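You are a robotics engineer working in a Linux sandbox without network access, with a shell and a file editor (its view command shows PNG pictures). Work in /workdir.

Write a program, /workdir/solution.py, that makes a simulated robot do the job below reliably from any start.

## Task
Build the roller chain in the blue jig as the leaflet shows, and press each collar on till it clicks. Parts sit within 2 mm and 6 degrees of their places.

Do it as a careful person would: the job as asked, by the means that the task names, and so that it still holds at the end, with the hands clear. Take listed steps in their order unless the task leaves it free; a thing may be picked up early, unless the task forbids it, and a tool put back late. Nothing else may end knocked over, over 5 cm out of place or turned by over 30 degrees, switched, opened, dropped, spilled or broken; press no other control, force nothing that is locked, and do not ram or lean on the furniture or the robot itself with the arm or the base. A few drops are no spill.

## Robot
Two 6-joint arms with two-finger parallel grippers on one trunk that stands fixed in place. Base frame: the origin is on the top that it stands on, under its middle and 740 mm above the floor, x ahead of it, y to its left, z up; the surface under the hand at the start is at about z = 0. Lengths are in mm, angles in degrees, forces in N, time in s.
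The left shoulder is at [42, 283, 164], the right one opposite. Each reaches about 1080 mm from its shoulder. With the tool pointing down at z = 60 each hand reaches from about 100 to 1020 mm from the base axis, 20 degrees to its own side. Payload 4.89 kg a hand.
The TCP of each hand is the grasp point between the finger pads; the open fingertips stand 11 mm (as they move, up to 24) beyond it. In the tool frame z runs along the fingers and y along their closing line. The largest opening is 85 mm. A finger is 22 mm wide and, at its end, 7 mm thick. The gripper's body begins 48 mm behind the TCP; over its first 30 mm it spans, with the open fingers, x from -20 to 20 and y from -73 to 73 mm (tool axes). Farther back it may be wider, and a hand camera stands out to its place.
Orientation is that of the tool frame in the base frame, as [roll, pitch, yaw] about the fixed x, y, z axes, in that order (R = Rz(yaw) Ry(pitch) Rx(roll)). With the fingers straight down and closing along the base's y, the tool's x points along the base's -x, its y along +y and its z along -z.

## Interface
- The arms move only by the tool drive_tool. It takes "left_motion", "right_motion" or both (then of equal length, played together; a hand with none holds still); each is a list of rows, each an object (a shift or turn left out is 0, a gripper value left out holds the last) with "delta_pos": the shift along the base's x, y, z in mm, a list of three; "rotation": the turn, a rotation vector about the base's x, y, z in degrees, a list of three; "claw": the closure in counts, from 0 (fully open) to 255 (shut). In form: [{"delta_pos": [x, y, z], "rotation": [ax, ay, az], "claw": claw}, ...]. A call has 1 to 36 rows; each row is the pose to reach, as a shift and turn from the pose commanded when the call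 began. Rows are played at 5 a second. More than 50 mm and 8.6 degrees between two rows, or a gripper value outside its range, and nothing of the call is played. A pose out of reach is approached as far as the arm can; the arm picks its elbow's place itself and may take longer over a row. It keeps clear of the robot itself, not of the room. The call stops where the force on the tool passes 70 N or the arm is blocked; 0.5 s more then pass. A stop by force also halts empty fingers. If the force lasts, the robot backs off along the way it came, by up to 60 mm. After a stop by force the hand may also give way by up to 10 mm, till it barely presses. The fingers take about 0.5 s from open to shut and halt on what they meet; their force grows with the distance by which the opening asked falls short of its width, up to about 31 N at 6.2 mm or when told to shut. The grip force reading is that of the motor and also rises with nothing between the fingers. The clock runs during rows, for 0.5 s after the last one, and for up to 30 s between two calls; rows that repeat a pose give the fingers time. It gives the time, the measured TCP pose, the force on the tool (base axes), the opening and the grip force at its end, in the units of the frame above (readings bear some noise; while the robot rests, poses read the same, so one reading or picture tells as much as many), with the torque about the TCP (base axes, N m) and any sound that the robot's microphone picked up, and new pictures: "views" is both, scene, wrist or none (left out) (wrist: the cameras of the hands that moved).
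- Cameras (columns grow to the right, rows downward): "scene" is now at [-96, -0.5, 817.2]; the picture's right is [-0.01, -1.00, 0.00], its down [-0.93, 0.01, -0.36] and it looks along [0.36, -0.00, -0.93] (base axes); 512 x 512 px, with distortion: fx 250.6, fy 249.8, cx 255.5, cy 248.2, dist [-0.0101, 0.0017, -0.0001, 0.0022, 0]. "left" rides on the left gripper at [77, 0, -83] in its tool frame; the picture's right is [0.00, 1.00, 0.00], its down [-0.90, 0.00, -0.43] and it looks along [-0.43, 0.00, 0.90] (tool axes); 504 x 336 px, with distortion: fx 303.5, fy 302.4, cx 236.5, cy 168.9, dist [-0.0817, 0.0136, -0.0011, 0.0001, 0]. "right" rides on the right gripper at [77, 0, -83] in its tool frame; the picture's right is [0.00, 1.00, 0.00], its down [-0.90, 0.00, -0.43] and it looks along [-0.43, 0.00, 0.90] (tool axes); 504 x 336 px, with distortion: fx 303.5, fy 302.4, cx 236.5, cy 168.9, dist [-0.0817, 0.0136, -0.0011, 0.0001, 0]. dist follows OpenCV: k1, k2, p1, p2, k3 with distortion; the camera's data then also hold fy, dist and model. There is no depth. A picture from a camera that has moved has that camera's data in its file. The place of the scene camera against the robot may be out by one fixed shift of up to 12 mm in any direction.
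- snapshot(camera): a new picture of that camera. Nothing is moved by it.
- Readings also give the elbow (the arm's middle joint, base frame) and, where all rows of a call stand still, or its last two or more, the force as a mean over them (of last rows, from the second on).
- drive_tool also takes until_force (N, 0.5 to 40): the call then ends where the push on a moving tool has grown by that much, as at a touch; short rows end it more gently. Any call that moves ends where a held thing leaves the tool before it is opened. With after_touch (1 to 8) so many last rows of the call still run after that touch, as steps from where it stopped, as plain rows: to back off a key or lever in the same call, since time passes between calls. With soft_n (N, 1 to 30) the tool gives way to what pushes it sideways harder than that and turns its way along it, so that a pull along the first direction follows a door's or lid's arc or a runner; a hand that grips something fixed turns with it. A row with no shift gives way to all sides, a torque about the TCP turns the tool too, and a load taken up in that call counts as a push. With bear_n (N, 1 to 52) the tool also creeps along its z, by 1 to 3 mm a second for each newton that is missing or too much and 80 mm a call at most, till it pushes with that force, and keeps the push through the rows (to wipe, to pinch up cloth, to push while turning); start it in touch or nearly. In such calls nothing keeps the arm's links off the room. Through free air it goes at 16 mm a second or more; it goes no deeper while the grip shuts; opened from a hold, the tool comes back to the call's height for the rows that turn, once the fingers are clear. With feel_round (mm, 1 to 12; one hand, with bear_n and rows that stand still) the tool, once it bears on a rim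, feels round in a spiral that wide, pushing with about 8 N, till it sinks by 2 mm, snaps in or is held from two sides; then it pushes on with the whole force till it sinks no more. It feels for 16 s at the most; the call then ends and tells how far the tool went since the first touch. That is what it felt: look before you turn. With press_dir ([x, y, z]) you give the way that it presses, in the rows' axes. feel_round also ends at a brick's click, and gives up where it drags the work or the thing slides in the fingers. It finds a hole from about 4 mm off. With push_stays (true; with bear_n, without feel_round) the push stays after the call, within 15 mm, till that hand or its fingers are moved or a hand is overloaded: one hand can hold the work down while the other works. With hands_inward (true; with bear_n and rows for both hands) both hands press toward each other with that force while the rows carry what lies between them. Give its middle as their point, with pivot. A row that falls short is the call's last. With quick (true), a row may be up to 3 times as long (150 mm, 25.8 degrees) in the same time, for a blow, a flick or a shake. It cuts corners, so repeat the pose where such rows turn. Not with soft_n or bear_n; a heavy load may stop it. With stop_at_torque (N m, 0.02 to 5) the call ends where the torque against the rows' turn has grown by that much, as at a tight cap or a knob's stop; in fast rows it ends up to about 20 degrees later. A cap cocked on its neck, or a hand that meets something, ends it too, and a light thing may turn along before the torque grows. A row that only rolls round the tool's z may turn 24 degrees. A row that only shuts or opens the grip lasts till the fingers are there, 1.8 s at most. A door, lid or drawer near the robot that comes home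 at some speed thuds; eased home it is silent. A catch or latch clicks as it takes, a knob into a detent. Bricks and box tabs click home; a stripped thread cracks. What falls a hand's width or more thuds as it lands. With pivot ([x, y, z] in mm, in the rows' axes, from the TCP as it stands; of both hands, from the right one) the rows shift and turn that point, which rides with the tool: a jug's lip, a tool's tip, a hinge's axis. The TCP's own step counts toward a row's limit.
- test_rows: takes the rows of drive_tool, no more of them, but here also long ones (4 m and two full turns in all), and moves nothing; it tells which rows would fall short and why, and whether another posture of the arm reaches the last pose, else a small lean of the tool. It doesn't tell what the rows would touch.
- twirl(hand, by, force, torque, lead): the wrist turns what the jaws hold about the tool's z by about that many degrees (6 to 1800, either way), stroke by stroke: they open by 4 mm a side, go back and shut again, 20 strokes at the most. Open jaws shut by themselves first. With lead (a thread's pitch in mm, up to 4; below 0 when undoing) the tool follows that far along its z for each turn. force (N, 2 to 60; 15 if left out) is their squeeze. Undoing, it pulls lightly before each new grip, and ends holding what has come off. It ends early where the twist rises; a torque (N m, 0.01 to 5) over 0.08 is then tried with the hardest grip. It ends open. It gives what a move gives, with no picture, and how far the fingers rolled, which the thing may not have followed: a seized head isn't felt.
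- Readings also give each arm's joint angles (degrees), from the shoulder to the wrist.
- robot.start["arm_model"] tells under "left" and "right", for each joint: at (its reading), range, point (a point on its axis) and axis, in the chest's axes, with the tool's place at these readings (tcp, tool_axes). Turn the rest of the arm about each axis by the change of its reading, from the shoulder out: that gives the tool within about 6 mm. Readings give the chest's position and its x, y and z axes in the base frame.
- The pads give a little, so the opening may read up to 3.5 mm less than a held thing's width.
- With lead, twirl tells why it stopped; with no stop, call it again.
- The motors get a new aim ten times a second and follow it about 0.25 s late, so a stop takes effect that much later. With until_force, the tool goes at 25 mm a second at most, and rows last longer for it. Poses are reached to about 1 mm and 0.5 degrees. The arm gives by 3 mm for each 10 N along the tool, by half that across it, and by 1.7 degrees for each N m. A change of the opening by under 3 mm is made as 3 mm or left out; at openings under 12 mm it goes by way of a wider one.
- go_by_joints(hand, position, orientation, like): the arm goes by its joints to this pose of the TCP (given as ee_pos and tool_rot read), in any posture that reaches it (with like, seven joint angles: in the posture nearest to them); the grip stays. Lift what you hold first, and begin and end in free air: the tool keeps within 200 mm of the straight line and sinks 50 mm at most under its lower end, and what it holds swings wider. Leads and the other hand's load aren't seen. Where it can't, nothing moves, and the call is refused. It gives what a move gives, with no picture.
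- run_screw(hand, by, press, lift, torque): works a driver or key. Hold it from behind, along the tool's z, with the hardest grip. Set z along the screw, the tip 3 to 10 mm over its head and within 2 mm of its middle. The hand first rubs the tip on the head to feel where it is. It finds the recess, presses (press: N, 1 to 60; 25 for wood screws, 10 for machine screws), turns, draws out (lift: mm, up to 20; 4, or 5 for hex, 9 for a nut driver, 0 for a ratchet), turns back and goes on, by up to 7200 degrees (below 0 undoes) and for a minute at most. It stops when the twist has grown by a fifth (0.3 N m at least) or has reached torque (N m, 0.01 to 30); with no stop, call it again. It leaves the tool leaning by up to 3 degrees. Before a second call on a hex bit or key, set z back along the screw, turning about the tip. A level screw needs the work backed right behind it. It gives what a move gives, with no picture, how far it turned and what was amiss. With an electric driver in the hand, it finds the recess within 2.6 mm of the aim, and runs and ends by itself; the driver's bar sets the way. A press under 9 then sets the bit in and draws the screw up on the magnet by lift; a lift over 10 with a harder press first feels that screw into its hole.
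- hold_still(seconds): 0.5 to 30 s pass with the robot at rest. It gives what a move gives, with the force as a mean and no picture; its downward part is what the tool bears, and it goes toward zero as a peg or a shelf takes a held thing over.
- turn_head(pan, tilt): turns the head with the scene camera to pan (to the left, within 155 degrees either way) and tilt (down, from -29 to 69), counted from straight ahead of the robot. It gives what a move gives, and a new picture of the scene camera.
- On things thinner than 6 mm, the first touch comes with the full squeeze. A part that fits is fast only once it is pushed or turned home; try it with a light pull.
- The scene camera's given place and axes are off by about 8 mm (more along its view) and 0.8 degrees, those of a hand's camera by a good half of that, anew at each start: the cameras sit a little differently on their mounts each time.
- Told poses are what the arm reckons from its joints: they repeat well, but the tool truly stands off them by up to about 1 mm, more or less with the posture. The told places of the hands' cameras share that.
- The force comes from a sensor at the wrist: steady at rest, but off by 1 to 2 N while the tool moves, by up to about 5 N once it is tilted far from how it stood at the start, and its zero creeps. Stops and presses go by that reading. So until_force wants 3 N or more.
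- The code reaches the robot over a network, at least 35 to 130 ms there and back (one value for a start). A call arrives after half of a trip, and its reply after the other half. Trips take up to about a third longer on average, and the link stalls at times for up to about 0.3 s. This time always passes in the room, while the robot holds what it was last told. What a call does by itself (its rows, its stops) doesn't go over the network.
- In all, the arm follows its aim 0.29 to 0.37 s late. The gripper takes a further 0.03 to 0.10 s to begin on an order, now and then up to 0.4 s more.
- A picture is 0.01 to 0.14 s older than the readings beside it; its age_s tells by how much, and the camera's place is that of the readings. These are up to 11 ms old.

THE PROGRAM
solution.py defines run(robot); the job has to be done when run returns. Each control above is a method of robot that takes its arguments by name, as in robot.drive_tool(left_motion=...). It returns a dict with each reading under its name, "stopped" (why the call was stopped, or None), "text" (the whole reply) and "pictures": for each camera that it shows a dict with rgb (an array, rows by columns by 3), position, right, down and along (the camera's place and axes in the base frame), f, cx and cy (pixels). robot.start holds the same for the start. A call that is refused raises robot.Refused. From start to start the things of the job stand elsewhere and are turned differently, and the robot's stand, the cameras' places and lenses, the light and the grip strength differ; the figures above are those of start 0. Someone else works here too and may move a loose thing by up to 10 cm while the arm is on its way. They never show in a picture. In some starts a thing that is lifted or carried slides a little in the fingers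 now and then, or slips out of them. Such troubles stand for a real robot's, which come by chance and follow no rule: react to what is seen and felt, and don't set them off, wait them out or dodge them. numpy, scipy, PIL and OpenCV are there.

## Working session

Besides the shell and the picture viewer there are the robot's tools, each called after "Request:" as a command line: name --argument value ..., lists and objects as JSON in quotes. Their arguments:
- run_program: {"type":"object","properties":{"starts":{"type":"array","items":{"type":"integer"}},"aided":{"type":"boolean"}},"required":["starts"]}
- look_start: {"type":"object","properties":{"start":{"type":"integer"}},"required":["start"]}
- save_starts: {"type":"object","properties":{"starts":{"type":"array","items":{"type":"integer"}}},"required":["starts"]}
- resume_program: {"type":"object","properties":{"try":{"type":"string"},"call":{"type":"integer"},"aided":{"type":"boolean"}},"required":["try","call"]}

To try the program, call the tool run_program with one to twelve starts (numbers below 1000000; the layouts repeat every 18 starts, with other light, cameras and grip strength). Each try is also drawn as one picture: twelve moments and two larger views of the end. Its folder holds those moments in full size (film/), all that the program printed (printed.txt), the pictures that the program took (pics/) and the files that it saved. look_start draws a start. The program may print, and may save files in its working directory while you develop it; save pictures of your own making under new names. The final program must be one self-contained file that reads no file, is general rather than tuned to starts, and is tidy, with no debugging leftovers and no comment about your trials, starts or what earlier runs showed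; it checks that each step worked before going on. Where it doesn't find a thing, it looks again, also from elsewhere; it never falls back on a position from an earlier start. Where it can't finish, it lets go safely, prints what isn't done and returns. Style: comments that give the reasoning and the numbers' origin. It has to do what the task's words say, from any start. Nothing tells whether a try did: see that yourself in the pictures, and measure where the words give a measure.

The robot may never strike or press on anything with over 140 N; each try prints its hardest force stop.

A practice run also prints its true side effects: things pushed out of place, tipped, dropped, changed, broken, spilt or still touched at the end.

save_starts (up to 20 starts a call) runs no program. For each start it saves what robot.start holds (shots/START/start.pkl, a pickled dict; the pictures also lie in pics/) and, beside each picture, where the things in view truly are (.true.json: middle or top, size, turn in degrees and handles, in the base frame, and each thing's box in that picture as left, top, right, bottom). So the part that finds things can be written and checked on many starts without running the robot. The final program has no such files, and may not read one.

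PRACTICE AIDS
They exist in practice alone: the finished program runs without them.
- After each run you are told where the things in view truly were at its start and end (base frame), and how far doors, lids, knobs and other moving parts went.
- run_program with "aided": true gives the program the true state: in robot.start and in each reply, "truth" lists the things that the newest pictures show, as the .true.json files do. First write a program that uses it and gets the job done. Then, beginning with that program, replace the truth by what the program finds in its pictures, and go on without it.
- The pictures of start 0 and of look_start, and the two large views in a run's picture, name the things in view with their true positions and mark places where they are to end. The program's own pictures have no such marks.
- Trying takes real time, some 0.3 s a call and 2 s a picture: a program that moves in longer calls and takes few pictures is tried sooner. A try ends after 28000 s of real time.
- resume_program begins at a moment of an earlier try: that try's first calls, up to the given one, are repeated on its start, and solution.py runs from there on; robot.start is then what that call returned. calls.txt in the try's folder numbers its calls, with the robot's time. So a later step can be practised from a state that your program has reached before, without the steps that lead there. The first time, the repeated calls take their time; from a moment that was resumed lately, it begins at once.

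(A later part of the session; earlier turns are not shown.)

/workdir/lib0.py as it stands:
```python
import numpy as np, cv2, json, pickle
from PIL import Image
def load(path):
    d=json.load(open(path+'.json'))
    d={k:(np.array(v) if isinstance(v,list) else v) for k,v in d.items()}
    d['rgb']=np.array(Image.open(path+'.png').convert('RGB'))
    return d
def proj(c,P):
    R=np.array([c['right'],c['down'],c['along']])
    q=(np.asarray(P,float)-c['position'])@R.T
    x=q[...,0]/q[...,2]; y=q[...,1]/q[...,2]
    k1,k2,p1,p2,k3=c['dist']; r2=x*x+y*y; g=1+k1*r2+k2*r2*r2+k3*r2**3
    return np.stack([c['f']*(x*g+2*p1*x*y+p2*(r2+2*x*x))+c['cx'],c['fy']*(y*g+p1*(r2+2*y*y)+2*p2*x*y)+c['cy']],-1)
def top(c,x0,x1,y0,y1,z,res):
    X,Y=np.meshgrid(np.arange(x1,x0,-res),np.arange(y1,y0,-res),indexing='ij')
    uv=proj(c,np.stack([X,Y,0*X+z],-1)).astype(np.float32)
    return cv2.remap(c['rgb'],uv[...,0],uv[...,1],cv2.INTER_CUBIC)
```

```bash
cd /workdir && cat src/h_grasp.py src/i_job.py src/z_dev.py
```

```text
# ---------------------------------------------------------------------------------------------
# Ways to take a part and to put it down
# ---------------------------------------------------------------------------------------------

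WIDTH = {"pin": 2 * SHANK_RADIUS, "plate": 18.5, "link": 18.5, "collar": 2 * COLLAR_RADIUS}
LENGTH = PITCH + 2 * EYE_RADIUS
# Fingertips over the part's floor: a pin is held above its centre of weight, a plate as deep as can be.
TIPS = {"pin": 24.0, "plate": 0.5, "link": 2.0, "collar": 1.8}


@dataclass
class Grasp:
    pose: np.ndarray
    width: float
    opening: float
    cost: float
    exact: bool  # good enough to build with; else the part is first set aside on the mat
    hand: str = ""


def grasp_pose(point, yaw, pitch, shift, tips, width):
    """Fingers round a point, moved by shift along their width, their lowest corner at height tips."""
    axes = tool_axes(make_pose(point, yaw, pitch))
    place = point - shift * axes[:, 0]
    lowest = place[2] + tip_reach(width) * axes[2, 2] - 11 * abs(axes[2, 0])
    return make_pose(place + axes[:, 2] * (tips - lowest) / axes[2, 2], yaw, pitch)


def grasps_of(part):
    kind, floor, width = part.kind, part.floor, WIDTH[part.kind]
    # Only on the mat or the rest is a part's height known well enough to build with at once.
    exact = floor < 1 or (kind == "plate" and abs(floor - REST_TOP) < 1)
    if kind in ROUND:
        for yaw, shift, lift, spare in product(range(0, 360, 15), (0, 5, -5), (0, 7) if kind == "pin" else (0,), (10, 6)):
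            pose = grasp_pose(part.middle, yaw, 0, shift, floor + TIPS[kind] + lift, width)
            # A pin's fingers open wider than its head, so that they clear it in a pocket's rim too.
            opening = max(width, 2 * HEAD_RADIUS) + spare
            yield Grasp(pose, width, opening, abs(shift) + lift + 10 - spare, exact)
        return
    # By the waist if there is room, else with the tool leaning away, by one eye or by both ends.
    along, tips = bearing(part.axes[:, 0]), floor + TIPS[kind]
    for yaw, pitch in product((along, along + 180), (0, 5, -5) + ((15, -15, 25, -25) if kind == "link" else ())):
        yield Grasp(grasp_pose(part.middle, yaw, pitch, 0, tips, width), width, 31, 3 * abs(pitch), exact and abs(pitch) < 10)
        for side in (1, -1):
            eye = part.middle + side * PITCH / 2 * part.axes[:, 0]
            yield Grasp(grasp_pose(eye, yaw, pitch, 0, tips, 2 * EYE_RADIUS), 2 * EYE_RADIUS, 33, 30 + abs(pitch), False)
        if floor < 1:
            yield Grasp(grasp_pose(part.middle, yaw + 90, pitch, 0, tips, LENGTH), LENGTH, 85, 20 + abs(pitch), False)


def squared(held):
    """A part in the tool frame, as the flat pads centre it and turn it square to themselves."""
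    closing = np.array([0.0, 1.0, 0.0])
    if held.kind in ROUND:
        across = closing - held.axes[:, 2] * held.axes[1, 2]
    else:
        nearest = np.argmax(abs(held.axes[1]))
        across = held.axes[:, nearest] * np.sign(held.axes[1, nearest])
    return held.moved(-closing * held.middle[1], np.degrees(np.cross(across / np.linalg.norm(across), closing)))


def upright_pitch(held):
    """The tool's pitch at which the held part stands upright."""
    return math.degrees(math.atan2(held.axes[0, 2], -held.axes[2, 2]))


def hanging(held, pitch):
    """The held part about the TCP, with the tool at yaw 0 and that pitch."""
    return held.out_of(np.zeros(3), tool_axes(make_pose((0, 0, 0), 0, pitch)))


def seating_poses(held, seat):
    """The poses that put the held part on its seat, either way round."""
    pitch = upright_pitch(held)
    level = hanging(held, pitch)
    first = bearing(seat.axes[:, 0]) - (0 if held.kind in ROUND else bearing(level.axes[:, 0]))
    return [make_pose(seat.origin - turn(UP, yaw) @ level.origin, yaw, pitch)
            for yaw in first + np.arange(0, 360, 30 if held.kind in ROUND else 180)]


# ---------------------------------------------------------------------------------------------
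# The job
# ---------------------------------------------------------------------------------------------

# The leaflet's steps, as each part's seat in the jig's frame.
SEATS = [Part(kind, np.array([x, 0.0, z]), np.eye(3)) for kind, places, z in (
    ("pin", POCKETS, POCKET_FLOOR), ("plate", (-50, 50), JIG_TOP), ("link", (-100, 0, 100), 18.2),
    ("plate", (-50, 50), 38.3), ("collar", POCKETS, 42.4)) for x in places]
NEEDED = {kind: sum(seat.kind == kind for seat in SEATS) for kind in HEIGHT}
PIN_TOP = POCKET_FLOOR + HEIGHT["pin"]
TRIES = 10


def cramp(room):
    """What it costs to have only so much room."""
    return max(0.0, COMFORT - room) ** 2 / 5 if room > 2 else math.inf


class Job:
    def __init__(self, robot):
        self.robot, self.arms = robot, Arms(robot)
        self.bench, self.jigs, self.pressed, self.failed = None, {}, 0, []

    # ----- Getting to know the bench -----

    def prepare(self):
        arms = self.arms
        arms.wake()
        scene, jig = self.find_jig()
        self.bench = arms.bench = Bench(scene, jig)
        # The left arm goes first: it has no wall beside it, and the wall's place isn't yet sure.
        arms.swing("right", IDLE_SWING)
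        arms.hand = "left"
        pictures = self.calibrate(jig)
        align(scene, self.jigs["left"])
        self.bench = arms.bench = Bench(scene, self.jigs["left"])
        self.cells = self.bench.points[::8, ::8]
        x, y = self.cells[..., 0], self.cells[..., 1]
        # Parts may lie anywhere on the mat before the leaflets, even just inside the fence.
        self.mat = (x > 10) & (x < 580) & (y < self.bench.jig[0][1] + 430)
        for leaflet in self.bench.leaflets:
            self.mat &= leaflet.distance(self.cells) > 0
        self.unsearched = 1.0 * self.mat
        self.used_views = []
        for picture in pictures:
            self.note(picture)
        arms.use("right")
        for picture in self.calibrate(self.jigs["left"]):
            self.note(picture)

    def find_jig(self):
        pan, tilt = self.robot.start["head pan, tilt"]
        for looks in ((), (pan - 20, tilt - 8), (pan + 20, tilt - 8), (0, 50)):
            reply = self.robot.turn_head(pan=looks[0], tilt=looks[1]) if looks else self.robot.snapshot(camera="scene")
            scene = Picture(reply["pictures"]["scene"], Camera())
            jig = find_jig(scene, (50, -600), (600, 400))
            if jig:
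                return scene, jig
        raise GiveUp("the jig wasn't found")

    def calibrate(self, jig):
        """Looks at the jig from three sides, and from places far apart along it, which fixes its yaw."""
        arms, hand = self.arms, self.arms.hand
        side, pictures = SIDE[hand], []
        views = ((20, 0, 200, 0), (0, -130 * side, 110, 0), (0, 130 * side, 110, 0), (0, 40 * side, 110, 90 * side),
                 (0, 0, 110, -90 * side))
        for lift in (0, 30):
            for x, y, z, yaw in views:
                nearby = (make_pose(jig[0] + (x + dx, y + dy * side, z + lift), yaw + turned)
                          for dx, dy, turned in sorted(product((0, 25, 50), range(0, 201, 25), (0, 20, -20)),
                                                       key=lambda shift: np.abs(shift).sum()))
                view = next((pose for pose in nearby if arms.room(hand, pose) > 20), None)
                if view is not None:
                    arms.travel(view, lowest=110, look=True)
                    pictures.append(arms.picture)
            if len(pictures) >= 3:
                self.jigs[hand], agreement = calibrate(pictures, jig)
                if agreement > 0.7:
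                    return pictures
        raise GiveUp(f"the {hand} hand's camera couldn't be calibrated on the jig")

    def view_quality(self, pose):
        """How well each cell shows from a pose: best a little ahead of the point under the camera."""
        best = pose[:3] - 10 * heading(pose[3])
        return np.exp(-((self.cells[..., :2] - best[:2]) ** 2).sum(2) / (0.85 * pose[2]) ** 2)

    def note(self, picture, close_to=None):
        seen, bare = self.bench.note(picture, close_to)
        empty = cv2.erode(bare.astype(np.uint8), disc(6))[::8, ::8] > 0
        quality = self.view_quality(pose_of(*picture.tool))
        self.unsearched *= np.where(empty, 0, 1 - quality * np.where(seen[::8, ::8], 0.9, 0.3))

    def suspect(self, place):
        """A part has gone from here, and may be anywhere, but most likely near."""
        near = np.exp(-((self.cells[..., :2] - place[:2]) ** 2).sum(2) / 130 ** 2)
        self.unsearched = np.maximum(self.unsearched, self.mat * (0.15 + 3 * near))

    def search(self):
        """Looks where most is still unseen, until all parts are known or nothing is left to see."""
        arms, bench = self.arms, self.bench
        while any(bench.count(kind) < needed for kind, needed in NEEDED.items()):
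            views = []
            for x, y, yaw in product((120, 190, 260, 330, 400, 460), self.cells[0, ::4, 1], range(0, 360, 45)):
                pose = make_pose((x, y, 220), yaw)
                ahead = (self.cells - pose[:3]) @ heading(yaw)
                gain = (self.unsearched * self.view_quality(pose) * (ahead > -85)).sum()
                gain *= 0.3 ** sum(gap(pose, old) < 40 and abs(wrap(yaw - old[3])) < 30 for old in self.used_views)
                for hand in SIDE:
                    way = gap(pose, arms.pose) + 2 * abs(unwound(hand, pose)[3] - arms.pose[3]) if hand == arms.hand else 3000
                    if gain > 2:
                        views.append((gain / (1500 + way), hand, pose))
            views.sort(key=lambda view: -view[0])
            hand, pose = next(((hand, pose) for _, hand, pose in views if arms.room(hand, pose) > 20), (None, None))
            if hand is None:
                return
            self.used_views.append(pose)
            arms.use(hand)
            arms.travel(pose, opening=85, look=True)
            self.note(arms.picture)

    # ----- Taking a part -----

    def seating(self, hand, held, seat, yaw):
        """The cost and the pose of the best way to seat the held part, coming from that yaw."""
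        return min(((cramp(self.arms.room(hand, pose)) + abs(unwound(hand, pose)[3] - yaw) / 60, pose)
                    for pose in seating_poses(held, seat.out_of(*self.jigs[hand]))), key=lambda way: way[0])

    def best_grasp(self, part, seat, hands=tuple(SIDE), least=1.0):
        """Weighs the room for arm and fingers, a change of hands and a detour over the mat."""
        arms, relief = self.arms, Relief(self.bench, part.middle, part)
        options = []
        for grasp in grasps_of(part):
            room = relief.room(grasp.pose, grasp.opening)
            if room < least:
                continue
            grasp.cost += 2 * max(0.0, 8 - max(room, 0)) ** 1.5
            grasp.cost += 30 * sum(gap(pose, grasp.pose) < 15 and abs(wrap(pose[3] - grasp.pose[3], 180)) < 25 for pose in self.failed)
            for hand in hands:
                turning = abs(unwound(hand, grasp.pose)[3] - arms.pose[3]) / 30 if hand == arms.hand else 25
                options.append(replace(grasp, hand=hand, cost=grasp.cost + turning))
        best = None
        for grasp in sorted(options, key=lambda grasp: grasp.cost):
            if best and grasp.cost > best.cost:
                break
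            grasp.cost += cramp(min(arms.room(grasp.hand, at_height(grasp.pose, z)) for z in (grasp.pose[2], 70, 120)))
            if grasp.cost < (best.cost if best else math.inf) and seat:
                held = part.into(grasp.pose[:3], tool_axes(grasp.pose))
                extra = self.seating(grasp.hand, held, seat, unwound(grasp.hand, grasp.pose)[3])[0] if grasp.exact else math.inf
                grasp.exact, grasp.cost = extra < 80, grasp.cost + min(extra, 80)
            if grasp.cost < (best.cost if best else math.inf):
                best = grasp
        return best

    def look_at(self, part, grasp, z):
        """A close look from over the grasp. Gives the picture and the part as it is found in it."""
        arms, bench = self.arms, self.bench
        arms.use(grasp.hand)
        while z > 120 and arms.room(grasp.hand, at_height(grasp.pose, z)) < 10:
            z -= 20
        arms.travel(at_height(grasp.pose, z), opening=grasp.opening, look=True)
        picture = arms.picture
        if part in bench.loose:
            bench.loose.remove(part)
        self.note(picture, close_to=part.middle)
        again = [other for other in bench.loose if other.kind == part.kind and gap(other.middle, part.middle) < 20]
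        if not again:
            self.suspect(part.middle)
            raise Trouble(f"the {part.kind} isn't where it was")
        return picture, min(again, key=lambda other: gap(other.middle, part.middle))

    def take(self, part, seat):
        """Picks the part up. Gives it in the tool frame, and the grasp."""
        arms, bench = self.arms, self.bench
        # What hasn't been seen from close by counts as an obstacle, so at first the fingers' room is no bar.
        grasp = self.best_grasp(part, seat, least=-math.inf)
        pictures = []
        for z in (190, CLEAR_Z + 18):
            if grasp is None:
                break
            picture, part = self.look_at(part, grasp, z)
            pictures.append(picture)
            if len(pictures) == 2:
                bench.loose.remove(part)
                part = measure(pictures, part)
                if part.score < 0.55:
                    raise Trouble(f"the {part.kind} couldn't be measured")
                bench.loose.append(part)
            grasp = self.best_grasp(part, seat, (arms.hand,), 1.0 if len(pictures) == 2 else -math.inf)
        if grasp is None:
            part.score = 0
            raise Trouble(f"there is no room to take the {part.kind}")
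        pose = unwound(arms.hand, grasp.pose)
        if np.abs(pose[3:] - arms.pose[3:]).max() > 5:
            arms.travel(at_height(pose, CLEAR_Z + 25), opening=grasp.opening)
        arms.go(at_height(pose, pose[2] + 40), opening=grasp.opening)
        self.failed.append(pose)
        arms.go(pose, step=5, touch=5)
        if arms.tool()[0][2] > pose[2] + 4:
            raise Trouble(f"the fingers met something on the way to the {part.kind}")
        try:
            arms.grip(grasp.width)
        except Trouble:
            arms.release(grasp.opening)
            raise
        self.failed.pop()
        bench.loose.remove(part)
        return squared(part.into(*arms.tool())), grasp

    # ----- Putting it down -----

    def carrying_height(self, held):
        return CLEAR_Z + max(25.0, held.body[:, 2].max())

    def set_aside(self, held, opening):
        """Stands the held part on the nearest free piece of mat that the left arm reaches well."""
        arms, bench = self.arms, self.bench
        pitch = float(np.clip(upright_pitch(held), -35, 65))
        level = hanging(held, pitch)
        fingers = finger_points(arms.width) @ tool_axes(make_pose((0, 0, 0), 0, pitch))[2]
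        height = -min(level.floor, fingers.min())
        space = cv2.distanceTransform(bench.bare.astype(np.uint8), cv2.DIST_L2, 5)[::8, ::8] * bench.CELL
        for other in bench.loose:
            space = np.minimum(space, np.linalg.norm(self.cells[..., None, :2] - other.body[::4, :2], axis=3).min(2))
        space -= 0 if held.kind in ROUND else PITCH / 2
        costs = np.linalg.norm(self.cells - arms.pose[:3] * (1, 1, 0), axis=2) + 12 * np.maximum(0, 55 - space)
        for spot in self.cells[space > 20][np.argsort(costs[space > 20])]:
            if min(arms.room("left", make_pose(spot + 30 * UP, yaw)) for yaw in (0, -90)) < COMFORT:
                continue
            poses = [unwound(arms.hand, make_pose(spot + height * UP - turn(UP, yaw) @ (level.middle * (1, 1, 0)), yaw, pitch))
                     for yaw in arms.pose[3] + np.arange(0, 360, 30)]
            poses = [pose for pose in poses if min(arms.room(arms.hand, at_height(pose, z)) for z in (height, 120)) > 18]
            relief = Relief(bench, spot) if poses else None
            poses = [pose for pose in poses if relief.room(pose, opening) > 6]
            if poses:
                break
        else:
            raise Trouble("there is no free place on the mat")
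        pose = min(poses, key=lambda pose: abs(pose[3] - arms.pose[3]))
        arms.travel(at_height(pose, height + 14), self.carrying_height(held))
        arms.go(at_height(pose, height - 8), step=2.5, touch=4)
        arms.release(opening)
        arms.go(at_height(arms.pose, CLEAR_Z + 35))
        bench.loose.append(Part(held.kind, spot.copy(), turn(UP, pose[3] + bearing(level.axes[:, 0]))))

    def in_hand(self, held):
        """The held part as the newest picture shows it, and whether it has slid in the fingers."""
        picture = self.arms.picture
        expected = held.out_of(*picture.tool)
        found = fit_part([picture], expected, (2, 0.4, 0.3, 0, 4, 0.5), (5, 3, 2, 1.5), picture.tool[1])
        moved = np.linalg.norm(picture.pixels(found.outline[:, 0]) - picture.pixels(expected.outline[:, 0]), axis=1)
        return found.into(*picture.tool), found.score < 0.55 or moved.mean() > 4

    def insert(self, held, seat, opening):
        """Lowers the held part on to its seat by feel. Tells whether it got there."""
        arms, kind = self.arms, held.kind
        pose = self.seating(arms.hand, held, seat, arms.pose[3])[1]
        height = self.carrying_height(held)
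        arms.travel(at_height(pose, height), height, look=True)
        found, slid = self.in_hand(held)
        if slid:
            return False
        pose = unwound(arms.hand, self.seating(arms.hand, held, seat, arms.pose[3])[1])
        way_in = JIG_TOP - POCKET_FLOOR if kind == "pin" else PIN_TOP - seat.origin[2]
        # The part's place is least sure along the fingers' width, so a miss is sought there first.
        for shift in ((0, 0), (1, 0), (-1, 0), (0, 0.8), (0, -0.8), (2, 0), (-2, 0)):
            aim = pose + np.r_[tool_axes(pose)[:, :2] @ shift * (0.8 if kind == "pin" else 1.3), 0, 0]
            over = at_height(aim, pose[2] + way_in + 5)
            arms.go(over)
            arms.go(at_height(aim, pose[2] - 2), step=3, touch=6)
            if arms.tool()[0][2] - pose[2] < (2.6 if kind == "pin" else 4):
                arms.release(opening)
                arms.go(at_height(arms.pose, CLEAR_Z + 25), look=True)
                return True
            arms.go(at_height(arms.pose, over[2]))
        return False

    def sits(self, seat):
        """Whether the newest picture shows a part on that seat."""
        target = seat.out_of(*self.jigs[self.arms.hand])
        found = fit_part([self.arms.picture], target, (1.5, 1.5, 0, 0, 0, 0 if seat.kind in ROUND else 2), (4, 3, 2, 1.5))
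        return found.score > 0.5 and gap(found.origin, target.origin) < 1.8

    def press(self, seat):
        """A gripped collar slides in the pads before it clicks, so the fingertips push on its top."""
        arms = self.arms
        top = seat.out_of(*self.jigs[arms.hand]).top
        pose = make_pose(top + tip_reach(0) * UP, arms.pose[3])
        for force in (30, 36, 40):
            if arms.clicked:
                break
            arms.go(at_height(pose, pose[2] + 10), opening=2 * SHANK_RADIUS + 3)
            # The arm gives 0.3 mm for each N, so the aim lies that much deeper.
            arms.go(at_height(pose, pose[2] - 0.3 * force - 4), step=1.5, touch=force)
            arms.go(at_height(arms.pose, CLEAR_Z + 25))
        self.pressed += arms.clicked

    # ----- The steps -----

    def choose(self, seat):
        """The next part to take: first any that lies on the jig, then the handiest of the kind needed."""
        bench = self.bench
        self.search()
        if not any(part.kind == seat.kind for part in bench.loose):
            self.unsearched = 1.0 * self.mat
            self.search()
        parts = [part for part in bench.loose if bench.on_jig(part)] or [part for part in bench.loose if part.kind == seat.kind]
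        if not parts:
            raise GiveUp(f"no {seat.kind} was found")

        def cost(part):
            grasp = self.best_grasp(part, seat if part.kind == seat.kind else None, least=-math.inf)
            return grasp.cost + gap(part.middle, self.arms.pose) / 40 + 200 * (1 - part.score) if grasp else math.inf
        return min(parts, key=cost)

    def add(self, seat):
        arms, bench = self.arms, self.bench
        for _ in range(TRIES):
            try:
                part = self.choose(seat)
                wanted = part.kind == seat.kind and not bench.on_jig(part)
                held, grasp = self.take(part, seat if wanted else None)
                arms.clicked = False
                if not (wanted and grasp.exact and self.insert(held, seat, grasp.opening)):
                    self.set_aside(held, grasp.opening)
                    continue
                if not self.sits(seat):
                    self.suspect(arms.pose)
                    raise Trouble(f"the {seat.kind} doesn't sit right")
                bench.built.append(seat.out_of(*bench.jig))
                if seat.kind == "collar":
                    self.press(seat)
                return
            except Trouble as trouble:
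                print(f"Trying again, as {trouble}.")
                if isinstance(trouble, Slipped):
                    self.suspect(arms.pose)
                arms.go(at_height(arms.pose, max(arms.pose[2], CLEAR_Z + 35)))
        raise GiveUp(f"a {seat.kind} couldn't be put in")

    def finish(self):
        self.arms.travel(parked(self.arms.hand, 0))


def run(robot):
    job = Job(robot)
    try:
        job.prepare()
        for seat in SEATS:
            job.add(seat)
    except (GiveUp, Trouble) as reason:
        print(f"Not done: {reason}.")
    job.finish()
    print(f"{len(job.bench.built)} of {len(SEATS)} parts are in, and {job.pressed} of 4 collars clicked.")


# ======== development wrapper ========
import pickle, traceback, time as _time
np.set_printoptions(precision=1, suppress=True, linewidth=200)
LOG = []
def log(*a):
    LOG.append(' '.join(str(x) for x in a))
def _f(x):
    if isinstance(x, Part): return f"{x.kind}{x.middle.round(1).tolist()} y{bearing(x.axes[:,0]):.0f} l{x.lean:.0f} s{x.score:.2f}"
    if isinstance(x, Grasp): return f"G({x.hand} {x.pose.round(1).tolist()} o{x.opening} c{x.cost:.0f} {'E' if x.exact else 'rough'})"
    if isinstance(x, np.ndarray): return str(x.round(1).tolist())
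    if isinstance(x, Picture): return 'pic'
    if isinstance(x, (tuple, list)): return '(' + ', '.join(_f(y) for y in x) + ')'
    if isinstance(x, float): return f'{x:.2f}'
    return str(x)
CALLS = [0]; JOB = []
def _wrap(owner, name, args=True):
    fn = getattr(owner, name) if isinstance(owner, type) else owner[name]
    def w(*a, **k):
        b = a[1:] if isinstance(owner, type) else a
        try: r = fn(*a, **k)
        except Exception as e:
            log(f"#{CALLS[0]} {name}", _f(b) if args else '', 'RAISED', repr(e)); raise
        log(f"#{CALLS[0]} {name}", _f(b) if args else '', '->', _f(r)); return r
    setattr(owner, name, w) if isinstance(owner, type) else owner.__setitem__(name, w)
for _n in ('look_at', 'take', 'set_aside', 'in_hand', 'insert', 'sits', 'press', 'choose'): _wrap(Job, _n)
for _n in ('measure', 'calibrate'): _wrap(globals(), _n, False)
class Spy:
    def __init__(s, r): s.r, s.start, s.Refused, s.rec = r, r.start, r.Refused, []
    def __getattr__(s, n):
        def f(**k):
            L = getattr(s.r, n)(**k); CALLS[0] += 1
            h = 'left' if 'left_motion' in k else 'right'
            extra = [l[:130] for l in L['text'].split('\n') if l.startswith('heard') or 'out of reach' in l or (l.startswith('stopped') and 'as much as was asked' not in l)]
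            if n == 'drive_tool':
                log(f"   #{CALLS[0]} t{L['time']:.0f} {h[0]} n{len(k[h+'_motion'])}", L[h + '_ee_pos'], f"y{wrap(L[h+'_tool_rot'][2]-180):.0f} w{L[h+'_width']}", 'F' + str(L[h + '_wrist_force']) if 'until_force' in k else '', 'TOUCH' if L['stopped'] else '', 'PIC' if L.get('pictures') else '', *extra)
            if L.get('pictures'):
                pickle.dump({'L': L, 'cams': {h: c.__dict__ for h, c in JOB[0].arms.cameras.items()}}, open(f'c{CALLS[0]:03d}.pkl', 'wb'))
            return L
        return f
_init = Job.__init__
def _init2(self, robot): JOB.append(self); _init(self, robot)
Job.__init__ = _init2
_print = print
def print(*a): log('PRINT', *a); _print(f'#{CALLS[0]}', *a)
_run = run
def run(robot):
    try: _run(Spy(robot))
    except Exception: log(traceback.format_exc()); _print(traceback.format_exc()[-600:])
    finally:
        open('log.txt', 'w').write('\n'.join(LOG))
        j = JOB[0]; _print('time', j.arms.reply['time'], 'calls', CALLS[0])
        pickle.dump({'jigs': j.jigs, 'cams': {h: c.__dict__ for h, c in j.arms.cameras.items()}}, open('cal.pkl', 'wb'))
```

```bash
cd /workdir && cat off.py; ls runs/008_start3 | head -80 | tr '\n' ' '; echo; sed -n 1,140p runs/008_start3/log.txt | cut -c1-200
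```

```text
import glob,json,pickle,numpy as np,cv2,sys,time
from PIL import Image, ImageDraw
import lib0,data
src=''.join(open(f).read() for f in sorted(glob.glob('/workdir/src/[a-z]_*.py')) if not f.endswith('z_dev.py'))
exec(compile(src,'sol','exec'),globals())
np.set_printoptions(precision=2,suppress=True,linewidth=160)
def tool_of(d):
    A=np.array([d['right'],d['down'],d['along']]); R=A.T@CAMERA_AXES
    return d['position']-R@CAMERA_PLACE,R
def pic(path,cam,opening=85.):
    d=lib0.load(path[:-4] if path.endswith('.png') else path); return Picture(d,cam,None if 'scene' in path else tool_of(d),opening)
def draw(p,parts,sc=2,col=None):
    im=cv2.resize(p.data['rgb'],None,fx=sc,fy=sc,interpolation=cv2.INTER_CUBIC)
    for q in parts:
        O=q.outline if hasattr(q,'outline') else q
        U=(p.pixels(O[:,0])+.5)*sc-.5
        for u in U:
            if 0<=u[0]<im.shape[1]-1 and 0<=u[1]<im.shape[0]-1: im[int(round(u[1])),int(round(u[0]))]=col or (255,0,0)
        if hasattr(q,'kind'): cv2.putText(im,f'{q.kind[:3]} {q.score:.2f}',(int(U[:,0].max()),int(U[:,1].mean())),0,.4,(255,255,0))
    return im
def sheet(ims,cols,out='/workdir/v/a.png'):
    h=max(i.shape[0] for i in ims); w=max(i.shape[1] for i in ims); W=Image.new('RGB',(w*cols,h*((len(ims)+cols-1)//cols)))
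    for k,i in enumerate(ims): W.paste(Image.fromarray(np.ascontiguousarray(i)),(k%cols*w,k//cols*h))
    W.save(out)
c003.pkl c005.pkl c006.pkl c007.pkl c008.pkl c010.pkl c014.pkl c015.pkl c016.pkl c017.pkl c019.pkl c020.pkl c021.pkl c022.pkl c023.pkl c024.pkl c025.pkl c029.pkl c033.pkl c034.pkl c035.pkl c039.pkl c043.pkl c044.pkl c045.pkl c049.pkl c053.pkl c054.pkl c055.pkl c059.pkl c060.pkl c064.pkl c065.pkl c069.pkl c073.pkl c074.pkl c075.pkl c079.pkl c083.pkl c088.pkl c089.pkl c093.pkl c095.pkl c096.pkl c097.pkl c101.pkl c103.pkl c104.pkl c105.pkl c109.pkl c113.pkl c114.pkl c115.pkl c119.pkl c123.pkl c124.pkl c125.pkl c129.pkl c133.pkl c134.pkl c135.pkl c139.pkl c143.pkl c144.pkl c145.pkl c149.pkl c153.pkl c154.pkl c155.pkl c163.pkl c164.pkl c168.pkl c172.pkl c173.pkl c174.pkl c178.pkl c182.pkl c186.pkl c187.pkl c191.pkl 
   #1 t3 r n11 [439.3, -286.3, 639.5] y0 w85.2   
   #2 t6 l n15 [439.7, 285.8, 639.6] y0 w85.2   
   #4 t10 r n14 [98.9, -19.5, 639.8] y65 w85.2   
   #5 t14 l n16 [286.7, -129.3, 199.8] y0 w85.2   PIC
   #6 t16 l n6 [266.3, 0.2, 110.4] y0 w85.2   PIC
   #7 t18 l n8 [266.5, -259.5, 109.7] y0 w85.2   PIC
   #8 t22 l n14 [266.5, -169.4, 110.1] y-90 w85.2   PIC
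   #9 t26 l n20 [266.6, -136.6, 109.7] y60 w85.2   
   #10 t28 l n6 [266.6, -129.8, 110.3] y90 w85.2   PIC
#10 calibrate  -> (([265.2, -139.9, 0.0], [[-0.0, -1.0, 0.0], [1.0, -0.0, 0.0], [0.0, 0.0, 1.0]]), 0.99)
   #11 t36 l n18 [439.6, 285.7, 639.6] y-0 w85.2   
   #12 t40 r n14 [439.8, -286.6, 639.8] y0 w85.2   
   #13 t44 l n14 [99.0, 18.3, 639.8] y-65 w85.2   
   #14 t47 r n13 [284.6, -140.0, 200.0] y0 w85.2   PIC
   #15 t49 r n6 [265.0, -269.9, 109.4] y0 w85.2   PIC
   #16 t51 r n8 [265.1, -10.2, 109.7] y0 w85.2   PIC
   #17 t54 r n14 [264.8, -100.0, 110.2] y90 w85.2   PIC
   #18 t59 r n20 [265.0, -133.5, 110.4] y-60 w85.2   
   #19 t61 r n6 [265.3, -140.6, 110.5] y-90 w85.2   PIC
#19 calibrate  -> (([264.6, -139.9, 0.0], [[-0.0, -1.0, 0.0], [1.0, -0.0, 0.0], [0.0, 0.0, 1.0]]), 1.00)
   #20 t68 r n10 [329.2, -443.6, 220.0] y-90 w85.2   PIC
   #21 t73 r n17 [259.1, 195.9, 219.5] y-90 w85.2   PIC
   #22 t76 r n6 [401.1, 195.7, 220.2] y-90 w85.2   PIC
   #23 t80 r n13 [189.3, -251.3, 220.1] y-135 w85.2   PIC
#23 choose (pin[-75.0, 0.0, 32.3] y0 l0 s1.00) -> pin[325.3, -172.2, 22.2] y-0 l0 s1.00
   #24 t83 r n6 [324.9, -171.6, 190.0] y-135 w23.6   PIC
#24 look_at (pin[325.3, -172.2, 22.2] y-0 l0 s1.00, G(right [325.3, -172.2, 48.3, 225.0, 0.0] o24.0 c0 E), 190) -> (pic, pin[325.1, -172.3, 22.1] y0 l0 s1.00)
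   #25 t86 r n7 [324.6, -172.3, 86.6] y-135 w23.6   PIC
#25 look_at (pin[325.1, -172.3, 22.1] y0 l0 s1.00, G(right [325.1, -172.3, 48.3, 225.0, 0.0] o24.0 c0 E), 86.00) -> (pic, pin[325.6, -172.5, 22.1] y-0 l0 s1.00)
#25 measure  -> pin[325.4, -172.5, 22.1] y-0 l0 s1.00
   #26 t88 r n3 [324.9, -172.0, 88.5] y-135 w23.6   
   #27 t90 r n10 [324.9, -172.2, 48.8] y-135 w23.6 F[-0.2, 0.2, -0.3]  
   #28 t92 r n4 [324.8, -172.2, 48.8] y-135 w8.0   
#28 take (pin[325.3, -172.2, 22.2] y-0 l0 s1.00, pin[-75.0, 0.0, 32.3] y0 l0 s1.00) -> (pin[0.1, 0.0, 26.6] y45 l180 s1.00, G(right [325.4, -172.5, 48.3, 225.0, 0.0] o24.0 c0 E))
   #29 t94 r n8 [263.6, -215.2, 116.6] y-150 w8.0   PIC
#29 in_hand (pin[0.1, 0.0, 26.6] y45 l180 s1.00) -> (pin[0.3, 0.2, 26.6] y45 l180 s0.88, False)
   #30 t96 r n4 [263.4, -214.5, 68.1] y-150 w8.0   
   #31 t98 r n6 [264.9, -215.5, 58.4] y-150 w8.0 F[-0.3, 0.5, 0.3] TOUCH 
   #32 t99 r n4 [264.9, -215.5, 58.3] y-150 w23.6   
   #33 t100 r n3 [264.6, -215.4, 93.2] y-150 w23.6   PIC
#33 insert (pin[0.1, 0.0, 26.6] y45 l180 s1.00, pin[-75.0, 0.0, 32.3] y0 l0 s1.00, 24.00) -> True
#33 sits (pin[-75.0, 0.0, 32.3] y0 l0 s1.00) -> True
#33 choose (pin[-25.0, 0.0, 32.3] y0 l0 s1.00) -> pin[386.7, -198.4, 22.2] y0 l0 s1.00
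   #34 t102 r n6 [387.0, -198.2, 190.2] y-150 w23.6   PIC
#34 look_at (pin[386.7, -198.4, 22.2] y0 l0 s1.00, G(right [386.7, -198.4, 48.3, 210.0, 0.0] o24.0 c1 E), 190) -> (pic, pin[386.1, -198.4, 22.1] y0 l0 s1.00)
   #35 t105 r n7 [386.1, -198.6, 86.6] y-150 w23.6   PIC
#35 look_at (pin[386.1, -198.4, 22.1] y0 l0 s1.00, G(right [386.1, -198.4, 48.3, 210.0, 0.0] o24.0 c1 E), 86.00) -> (pic, pin[386.5, -198.5, 22.1] y-0 l0 s1.00)
#35 measure  -> pin[386.4, -198.5, 22.1] y0 l0 s1.00
   #36 t107 r n3 [386.4, -198.4, 88.4] y-150 w23.6   
   #37 t110 r n10 [385.9, -198.2, 48.1] y-150 w23.6 F[-0.1, 0.1, 0.1]  
   #38 t112 r n4 [385.9, -198.2, 48.2] y-150 w8.0   
#38 take (pin[386.7, -198.4, 22.2] y0 l0 s1.00, pin[-25.0, 0.0, 32.3] y0 l0 s1.00) -> (pin[0.3, 0.0, 26.1] y30 l180 s1.00, G(right [386.4, -198.5, 48.3, 210.0, 0.0] o24.0 c1 E))
   #39 t114 r n9 [264.4, -165.3, 116.3] y-120 w8.0   PIC
#39 in_hand (pin[0.3, 0.0, 26.1] y30 l180 s1.00) -> (pin[0.1, 0.1, 26.0] y30 l180 s0.97, False)
   #40 t116 r n4 [263.9, -166.0, 67.4] y-120 w8.0   
   #41 t117 r n6 [264.7, -164.9, 60.7] y-120 w8.0 F[-0.3, 0.3, -0.5] TOUCH 
   #42 t119 r n4 [264.7, -164.9, 60.6] y-120 w23.6   
   #43 t120 r n3 [264.6, -164.8, 93.2] y-120 w23.6   PIC
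#43 insert (pin[0.3, 0.0, 26.1] y30 l180 s1.00, pin[-25.0, 0.0, 32.3] y0 l0 s1.00, 24.00) -> True
#43 sits (pin[-25.0, 0.0, 32.3] y0 l0 s1.00) -> True
#43 choose (pin[25.0, 0.0, 32.3] y0 l0 s1.00) -> pin[154.7, -29.8, 22.2] y-0 l0 s1.00
   #44 t122 r n7 [155.2, -29.8, 190.1] y-105 w23.6   PIC
#44 look_at (pin[154.7, -29.8, 22.2] y-0 l0 s1.00, G(right [154.7, -29.8, 48.3, 255.0, 0.0] o24.0 c1 E), 190) -> (pic, pin[155.1, -29.3, 22.1] y0 l0 s1.00)
   #45 t125 r n7 [155.5, -29.2, 86.1] y-105 w23.6   PIC
#45 look_at (pin[155.1, -29.3, 22.1] y0 l0 s1.00, G(right [155.1, -29.3, 48.3, 255.0, 0.0] o24.0 c0 E), 86.00) -> (pic, pin[155.4, -29.4, 22.2] y-0 l0 s1.00)
#45 measure  -> pin[155.3, -29.3, 22.2] y-0 l0 s1.00
   #46 t127 r n3 [155.4, -29.6, 87.9] y-105 w23.6   
   #47 t130 r n11 [155.6, -29.5, 48.5] y-105 w23.6 F[0.2, 0.3, 0.2]  
   #48 t132 r n4 [155.6, -29.5, 48.6] y-105 w8.0   
#48 take (pin[154.7, -29.8, 22.2] y-0 l0 s1.00, pin[25.0, 0.0, 32.3] y0 l0 s1.00) -> (pin[0.1, 0.0, 26.5] y75 l180 s1.00, G(right [155.3, -29.3, 48.3, 255.0, 0.0] o24.0 c0 E))
   #49 t134 r n9 [264.8, -115.1, 116.5] y-120 w8.0   PIC
#49 in_hand (pin[0.1, 0.0, 26.5] y75 l180 s1.00) -> (pin[0.0, -0.2, 26.4] y75 l180 s0.97, False)
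   #50 t136 r n4 [265.0, -114.6, 67.7] y-120 w8.0   
   #51 t137 r n6 [265.0, -114.7, 58.3] y-120 w8.0 F[0.1, -0.1, 0.8] TOUCH 
   #52 t139 r n4 [265.0, -114.7, 58.3] y-120 w23.6   
   #53 t140 r n3 [265.1, -114.6, 93.4] y-120 w23.6   PIC
#53 insert (pin[0.1, 0.0, 26.5] y75 l180 s1.00, pin[25.0, 0.0, 32.3] y0 l0 s1.00, 24.00) -> True
#53 sits (pin[25.0, 0.0, 32.3] y0 l0 s1.00) -> True
#53 choose (pin[75.0, 0.0, 32.3] y0 l0 s1.00) -> pin[490.3, 51.8, 22.2] y-0 l0 s1.00
   #54 t144 r n9 [489.2, 56.9, 190.1] y-75 w23.6   PIC
#54 look_at (pin[490.3, 51.8, 22.2] y-0 l0 s1.00, G(right [489.0, 56.7, 48.3, 285.0, 0.0] o24.0 c23 E), 190) -> (pic, pin[490.5, 51.5, 22.1] y0 l0 s1.00)
   #55 t147 r n7 [489.4, 56.4, 86.0] y-75 w23.6   PIC
#55 look_at (pin[490.5, 51.5, 22.1] y0 l0 s1.00, G(right [489.2, 56.4, 48.3, 285.0, 0.0] o24.0 c22 E), 86.00) -> (pic, pin[490.4, 51.7, 22.1] y0 l0 s0.97)
#55 measure  -> pin[490.5, 51.6, 22.1] y0 l0 s0.97
   #56 t149 r n3 [489.3, 56.5, 88.0] y-75 w23.6   
   #57 t151 r n10 [489.4, 56.9, 69.9] y-75 w23.6 F[0.1, 0.3, -0.5] TOUCH 
#57 take (pin[490.3, 51.8, 22.2] y-0 l0 s1.00, pin[75.0, 0.0, 32.3] y0 l0 s1.00) RAISED Trouble('the fingers met something on the way to the pin')
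PRINT Trying again, as the fingers met something on the way to the pin.
   #58 t152 r n3 [489.6, 56.8, 103.5] y-75 w23.6   
#58 choose (pin[75.0, 0.0, 32.3] y0 l0 s1.00) -> pin[490.5, 51.6, 22.1] y0 l0 s0.97
   #59 t155 r n6 [487.0, 55.0, 190.3] y-45 w23.6   PIC
#59 look_at (pin[490.5, 51.6, 22.1] y0 l0 s0.97, G(right [486.9, 55.2, 48.3, 315.0, 0.0] o24.0 c24 E), 190) -> (pic, pin[490.3, 51.3, 22.1] y0 l0 s1.00)
   #60 t158 r n7 [487.0, 55.0, 86.9] y-45 w23.6   PIC
#60 look_at (pin[490.3, 51.3, 22.1] y0 l0 s1.00, G(right [486.7, 54.9, 48.3, 315.0, 0.0] o24.0 c24 E), 86.00) -> (pic, pin[490.2, 51.6, 22.1] y0 l0 s1.00)
#60 measure  -> pin[490.2, 51.5, 22.1] y0 l0 s0.99
   #61 t160 r n3 [486.7, 54.8, 89.0] y-45 w23.6   
   #62 t162 r n10 [485.8, 55.6, 62.7] y-45 w23.6 F[-0.3, 0.3, -0.3] TOUCH 
#62 take (pin[490.5, 51.6, 22.1] y0 l0 s0.97, pin[75.0, 0.0, 32.3] y0 l0 s1.00) RAISED Trouble('the fingers met something on the way to the pin')
PRINT Trying again, as the fingers met something on the way to the pin.
   #63 t163 r n3 [486.2, 55.1, 103.1] y-45 w23.6   
#63 choose (pin[75.0, 0.0, 32.3] y0 l0 s1.00) -> pin[490.2, 51.5, 22.1] y0 l0 s0.99
   #64 t167 r n10 [491.9, 55.3, 190.0] y-105 w23.6   PIC
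#64 look_at (pin[490.2, 51.5, 22.1] y0 l0 s0.99, G(right [491.5, 56.4, 48.3, 255.0, 0.0] o24.0 c45 E), 190) -> (pic, pin[490.3, 51.8, 22.1] y0 l0 s1.00)
   #65 t170 r n7 [491.7, 57.1, 86.8] y-105 w23.6   PIC
#65 look_at (pin[490.3, 51.8, 22.1] y0 l0 s1.00, G(right [491.6, 56.6, 48.3, 255.0, 0.0] o24.0 c42 E), 86.00) -> (pic, pin[490.3, 51.5, 22.1] y0 l0 s1.00)
#65 measure  -> pin[490.3, 51.6, 22.2] y0 l0 s1.00
   #66 t173 r n3 [491.8, 56.7, 88.6] y-105 w23.6   
   #67 t175 r n10 [491.8, 56.6, 48.4] y-105 w23.6 F[-0.3, -0.3, 0.1]  
   #68 t177 r n4 [491.8, 56.6, 48.6] y-105 w8.0   
#68 take (pin[490.2, 51.5, 22.1] y0 l0 s0.99, pin[75.0, 0.0, 32.3] y0 l0 s1.00) -> (pin[-5.2, 0.0, 26.5] y75 l180 s1.00, G(right [491.6, 56.4, 48.3, 255.0, 0.0] o24.0 c43 E))
   #69 t181 r n16 [267.8, -59.9, 116.9] y-120 w8.0   PIC
#69 in_hand (pin[-5.2, 0.0, 26.5] y75 l180 s1.00) -> (pin[-5.2, -0.1, 26.4] y75 l180 s1.00, False)
   #70 t182 r n4 [267.5, -60.0, 67.5] y-120 w8.0   
   #71 t184 r n6 [267.4, -60.0, 61.4] y-120 w8.0 F[-0.2, -0.4, 0.3] TOUCH 
   #72 t185 r n4 [267.4, -60.0, 61.4] y-120 w23.6   
   #73 t187 r n3 [267.8, -59.8, 93.3] y-120 w23.6   PIC
#73 insert (pin[-5.2, 0.0, 26.5] y75 l180 s1.00, pin[75.0, 0.0, 32.3] y0 l0 s1.00, 24.00) -> True
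#73 sits (pin[75.0, 0.0, 32.3] y0 l0 s1.00) -> True
#73 choose (plate[-50.0, 0.0, 16.2] y0 l0 s1.00) -> plate[345.9, -379.7, 18.2] y90 l0 s0.93
   #74 t190 r n10 [346.3, -379.2, 189.9] y-90 w30.8   PIC
#74 look_at (plate[345.9, -379.7, 18.2] y90 l0 s0.93, G(right [345.9, -379.7, 40.8, 269.9, 0.0] o31 c1 E), 190) -> (pic, plate[345.8, -379.5, 18.2] y90 l0 s0.98)
   #75 t192 r n7 [345.8, -379.4, 85.9] y-90 w30.8   PIC
#75 look_at (plate[345.8, -379.5, 18.2] y90 l0 s0.98, G(right [345.8, -379.5, 40.8, 270.0, 0.0] o31 c0 E), 86.00) -> (pic, plate[346.2, -379.4, 18.2] y-90 l0 s0.92)
#75 measure  -> plate[346.1, -379.5, 18.2] y-90 l0 s0.91
   #76 t195 r n3 [346.8, -379.6, 80.9] y-90 w30.8   
   #77 t197 r n11 [346.4, -379.6, 40.9] y-90 w30.8 F[-0.1, 0.6, 0.0]  
   #78 t199 r n4 [346.4, -379.5, 40.9] y-90 w18.4   
#78 take (plate[345.9, -379.7, 18.2] y90 l0 s0.93, plate[-50.0, 0.0, 16.2] y0 l0 s1.00) -> (plate[-0.0, 0.0, 22.8] y-180 l180 s0.91, G(right [346.1, -379.5, 40.8, -90.1, 0.0] o31 c0 E))
   #79 t202 r n11 [264.6, -189.7, 93.1] y-90 w18.4   PIC
#79 in_hand (plate[-0.0, 0.0, 22.8] y-180 l180 s0.91) -> (plate[-0.2, 0.3, 23.0] y180 l180 s0.83, False)
   #80 t203 r n3 [264.9, -189.6, 84.0] y-90 w18.4   
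   #81 t207 r n18 [265.3, -189.6, 39.0] y-90 w18.4 F[-0.1, 0.2, 0.1] TOUCH 
   #82 t209 r n4 [265.3, -189.6, 39.0] y-90 w31.2   
   #83 t210 r n4 [264.9, -189.8, 93.2] y-90 w31.2   PIC
#83 insert (plate[-0.0, 0.0, 22.8] y-180 l180 s0.91, plate[-50.0, 0.0, 16.2] y0 l0 s1.00, 31) -> True
#83 sits (plate[-50.0, 0.0, 16.2] y0 l0 s1.00) -> True
#83 choose (plate[50.0, 0.0, 16.2] y0 l0 s1.00) -> plate[301.9, -379.6, 18.2] y90 l0 s0.97
   #84 t214 r n15 [439.4, -285.2, 639.6] y0 w31.2   
   #85 t218 l n14 [440.2, 285.0, 640.0] y0 w85.2   
   #86 t221 r n14 [99.0, -19.5, 640.4] y65 w31.2   
```

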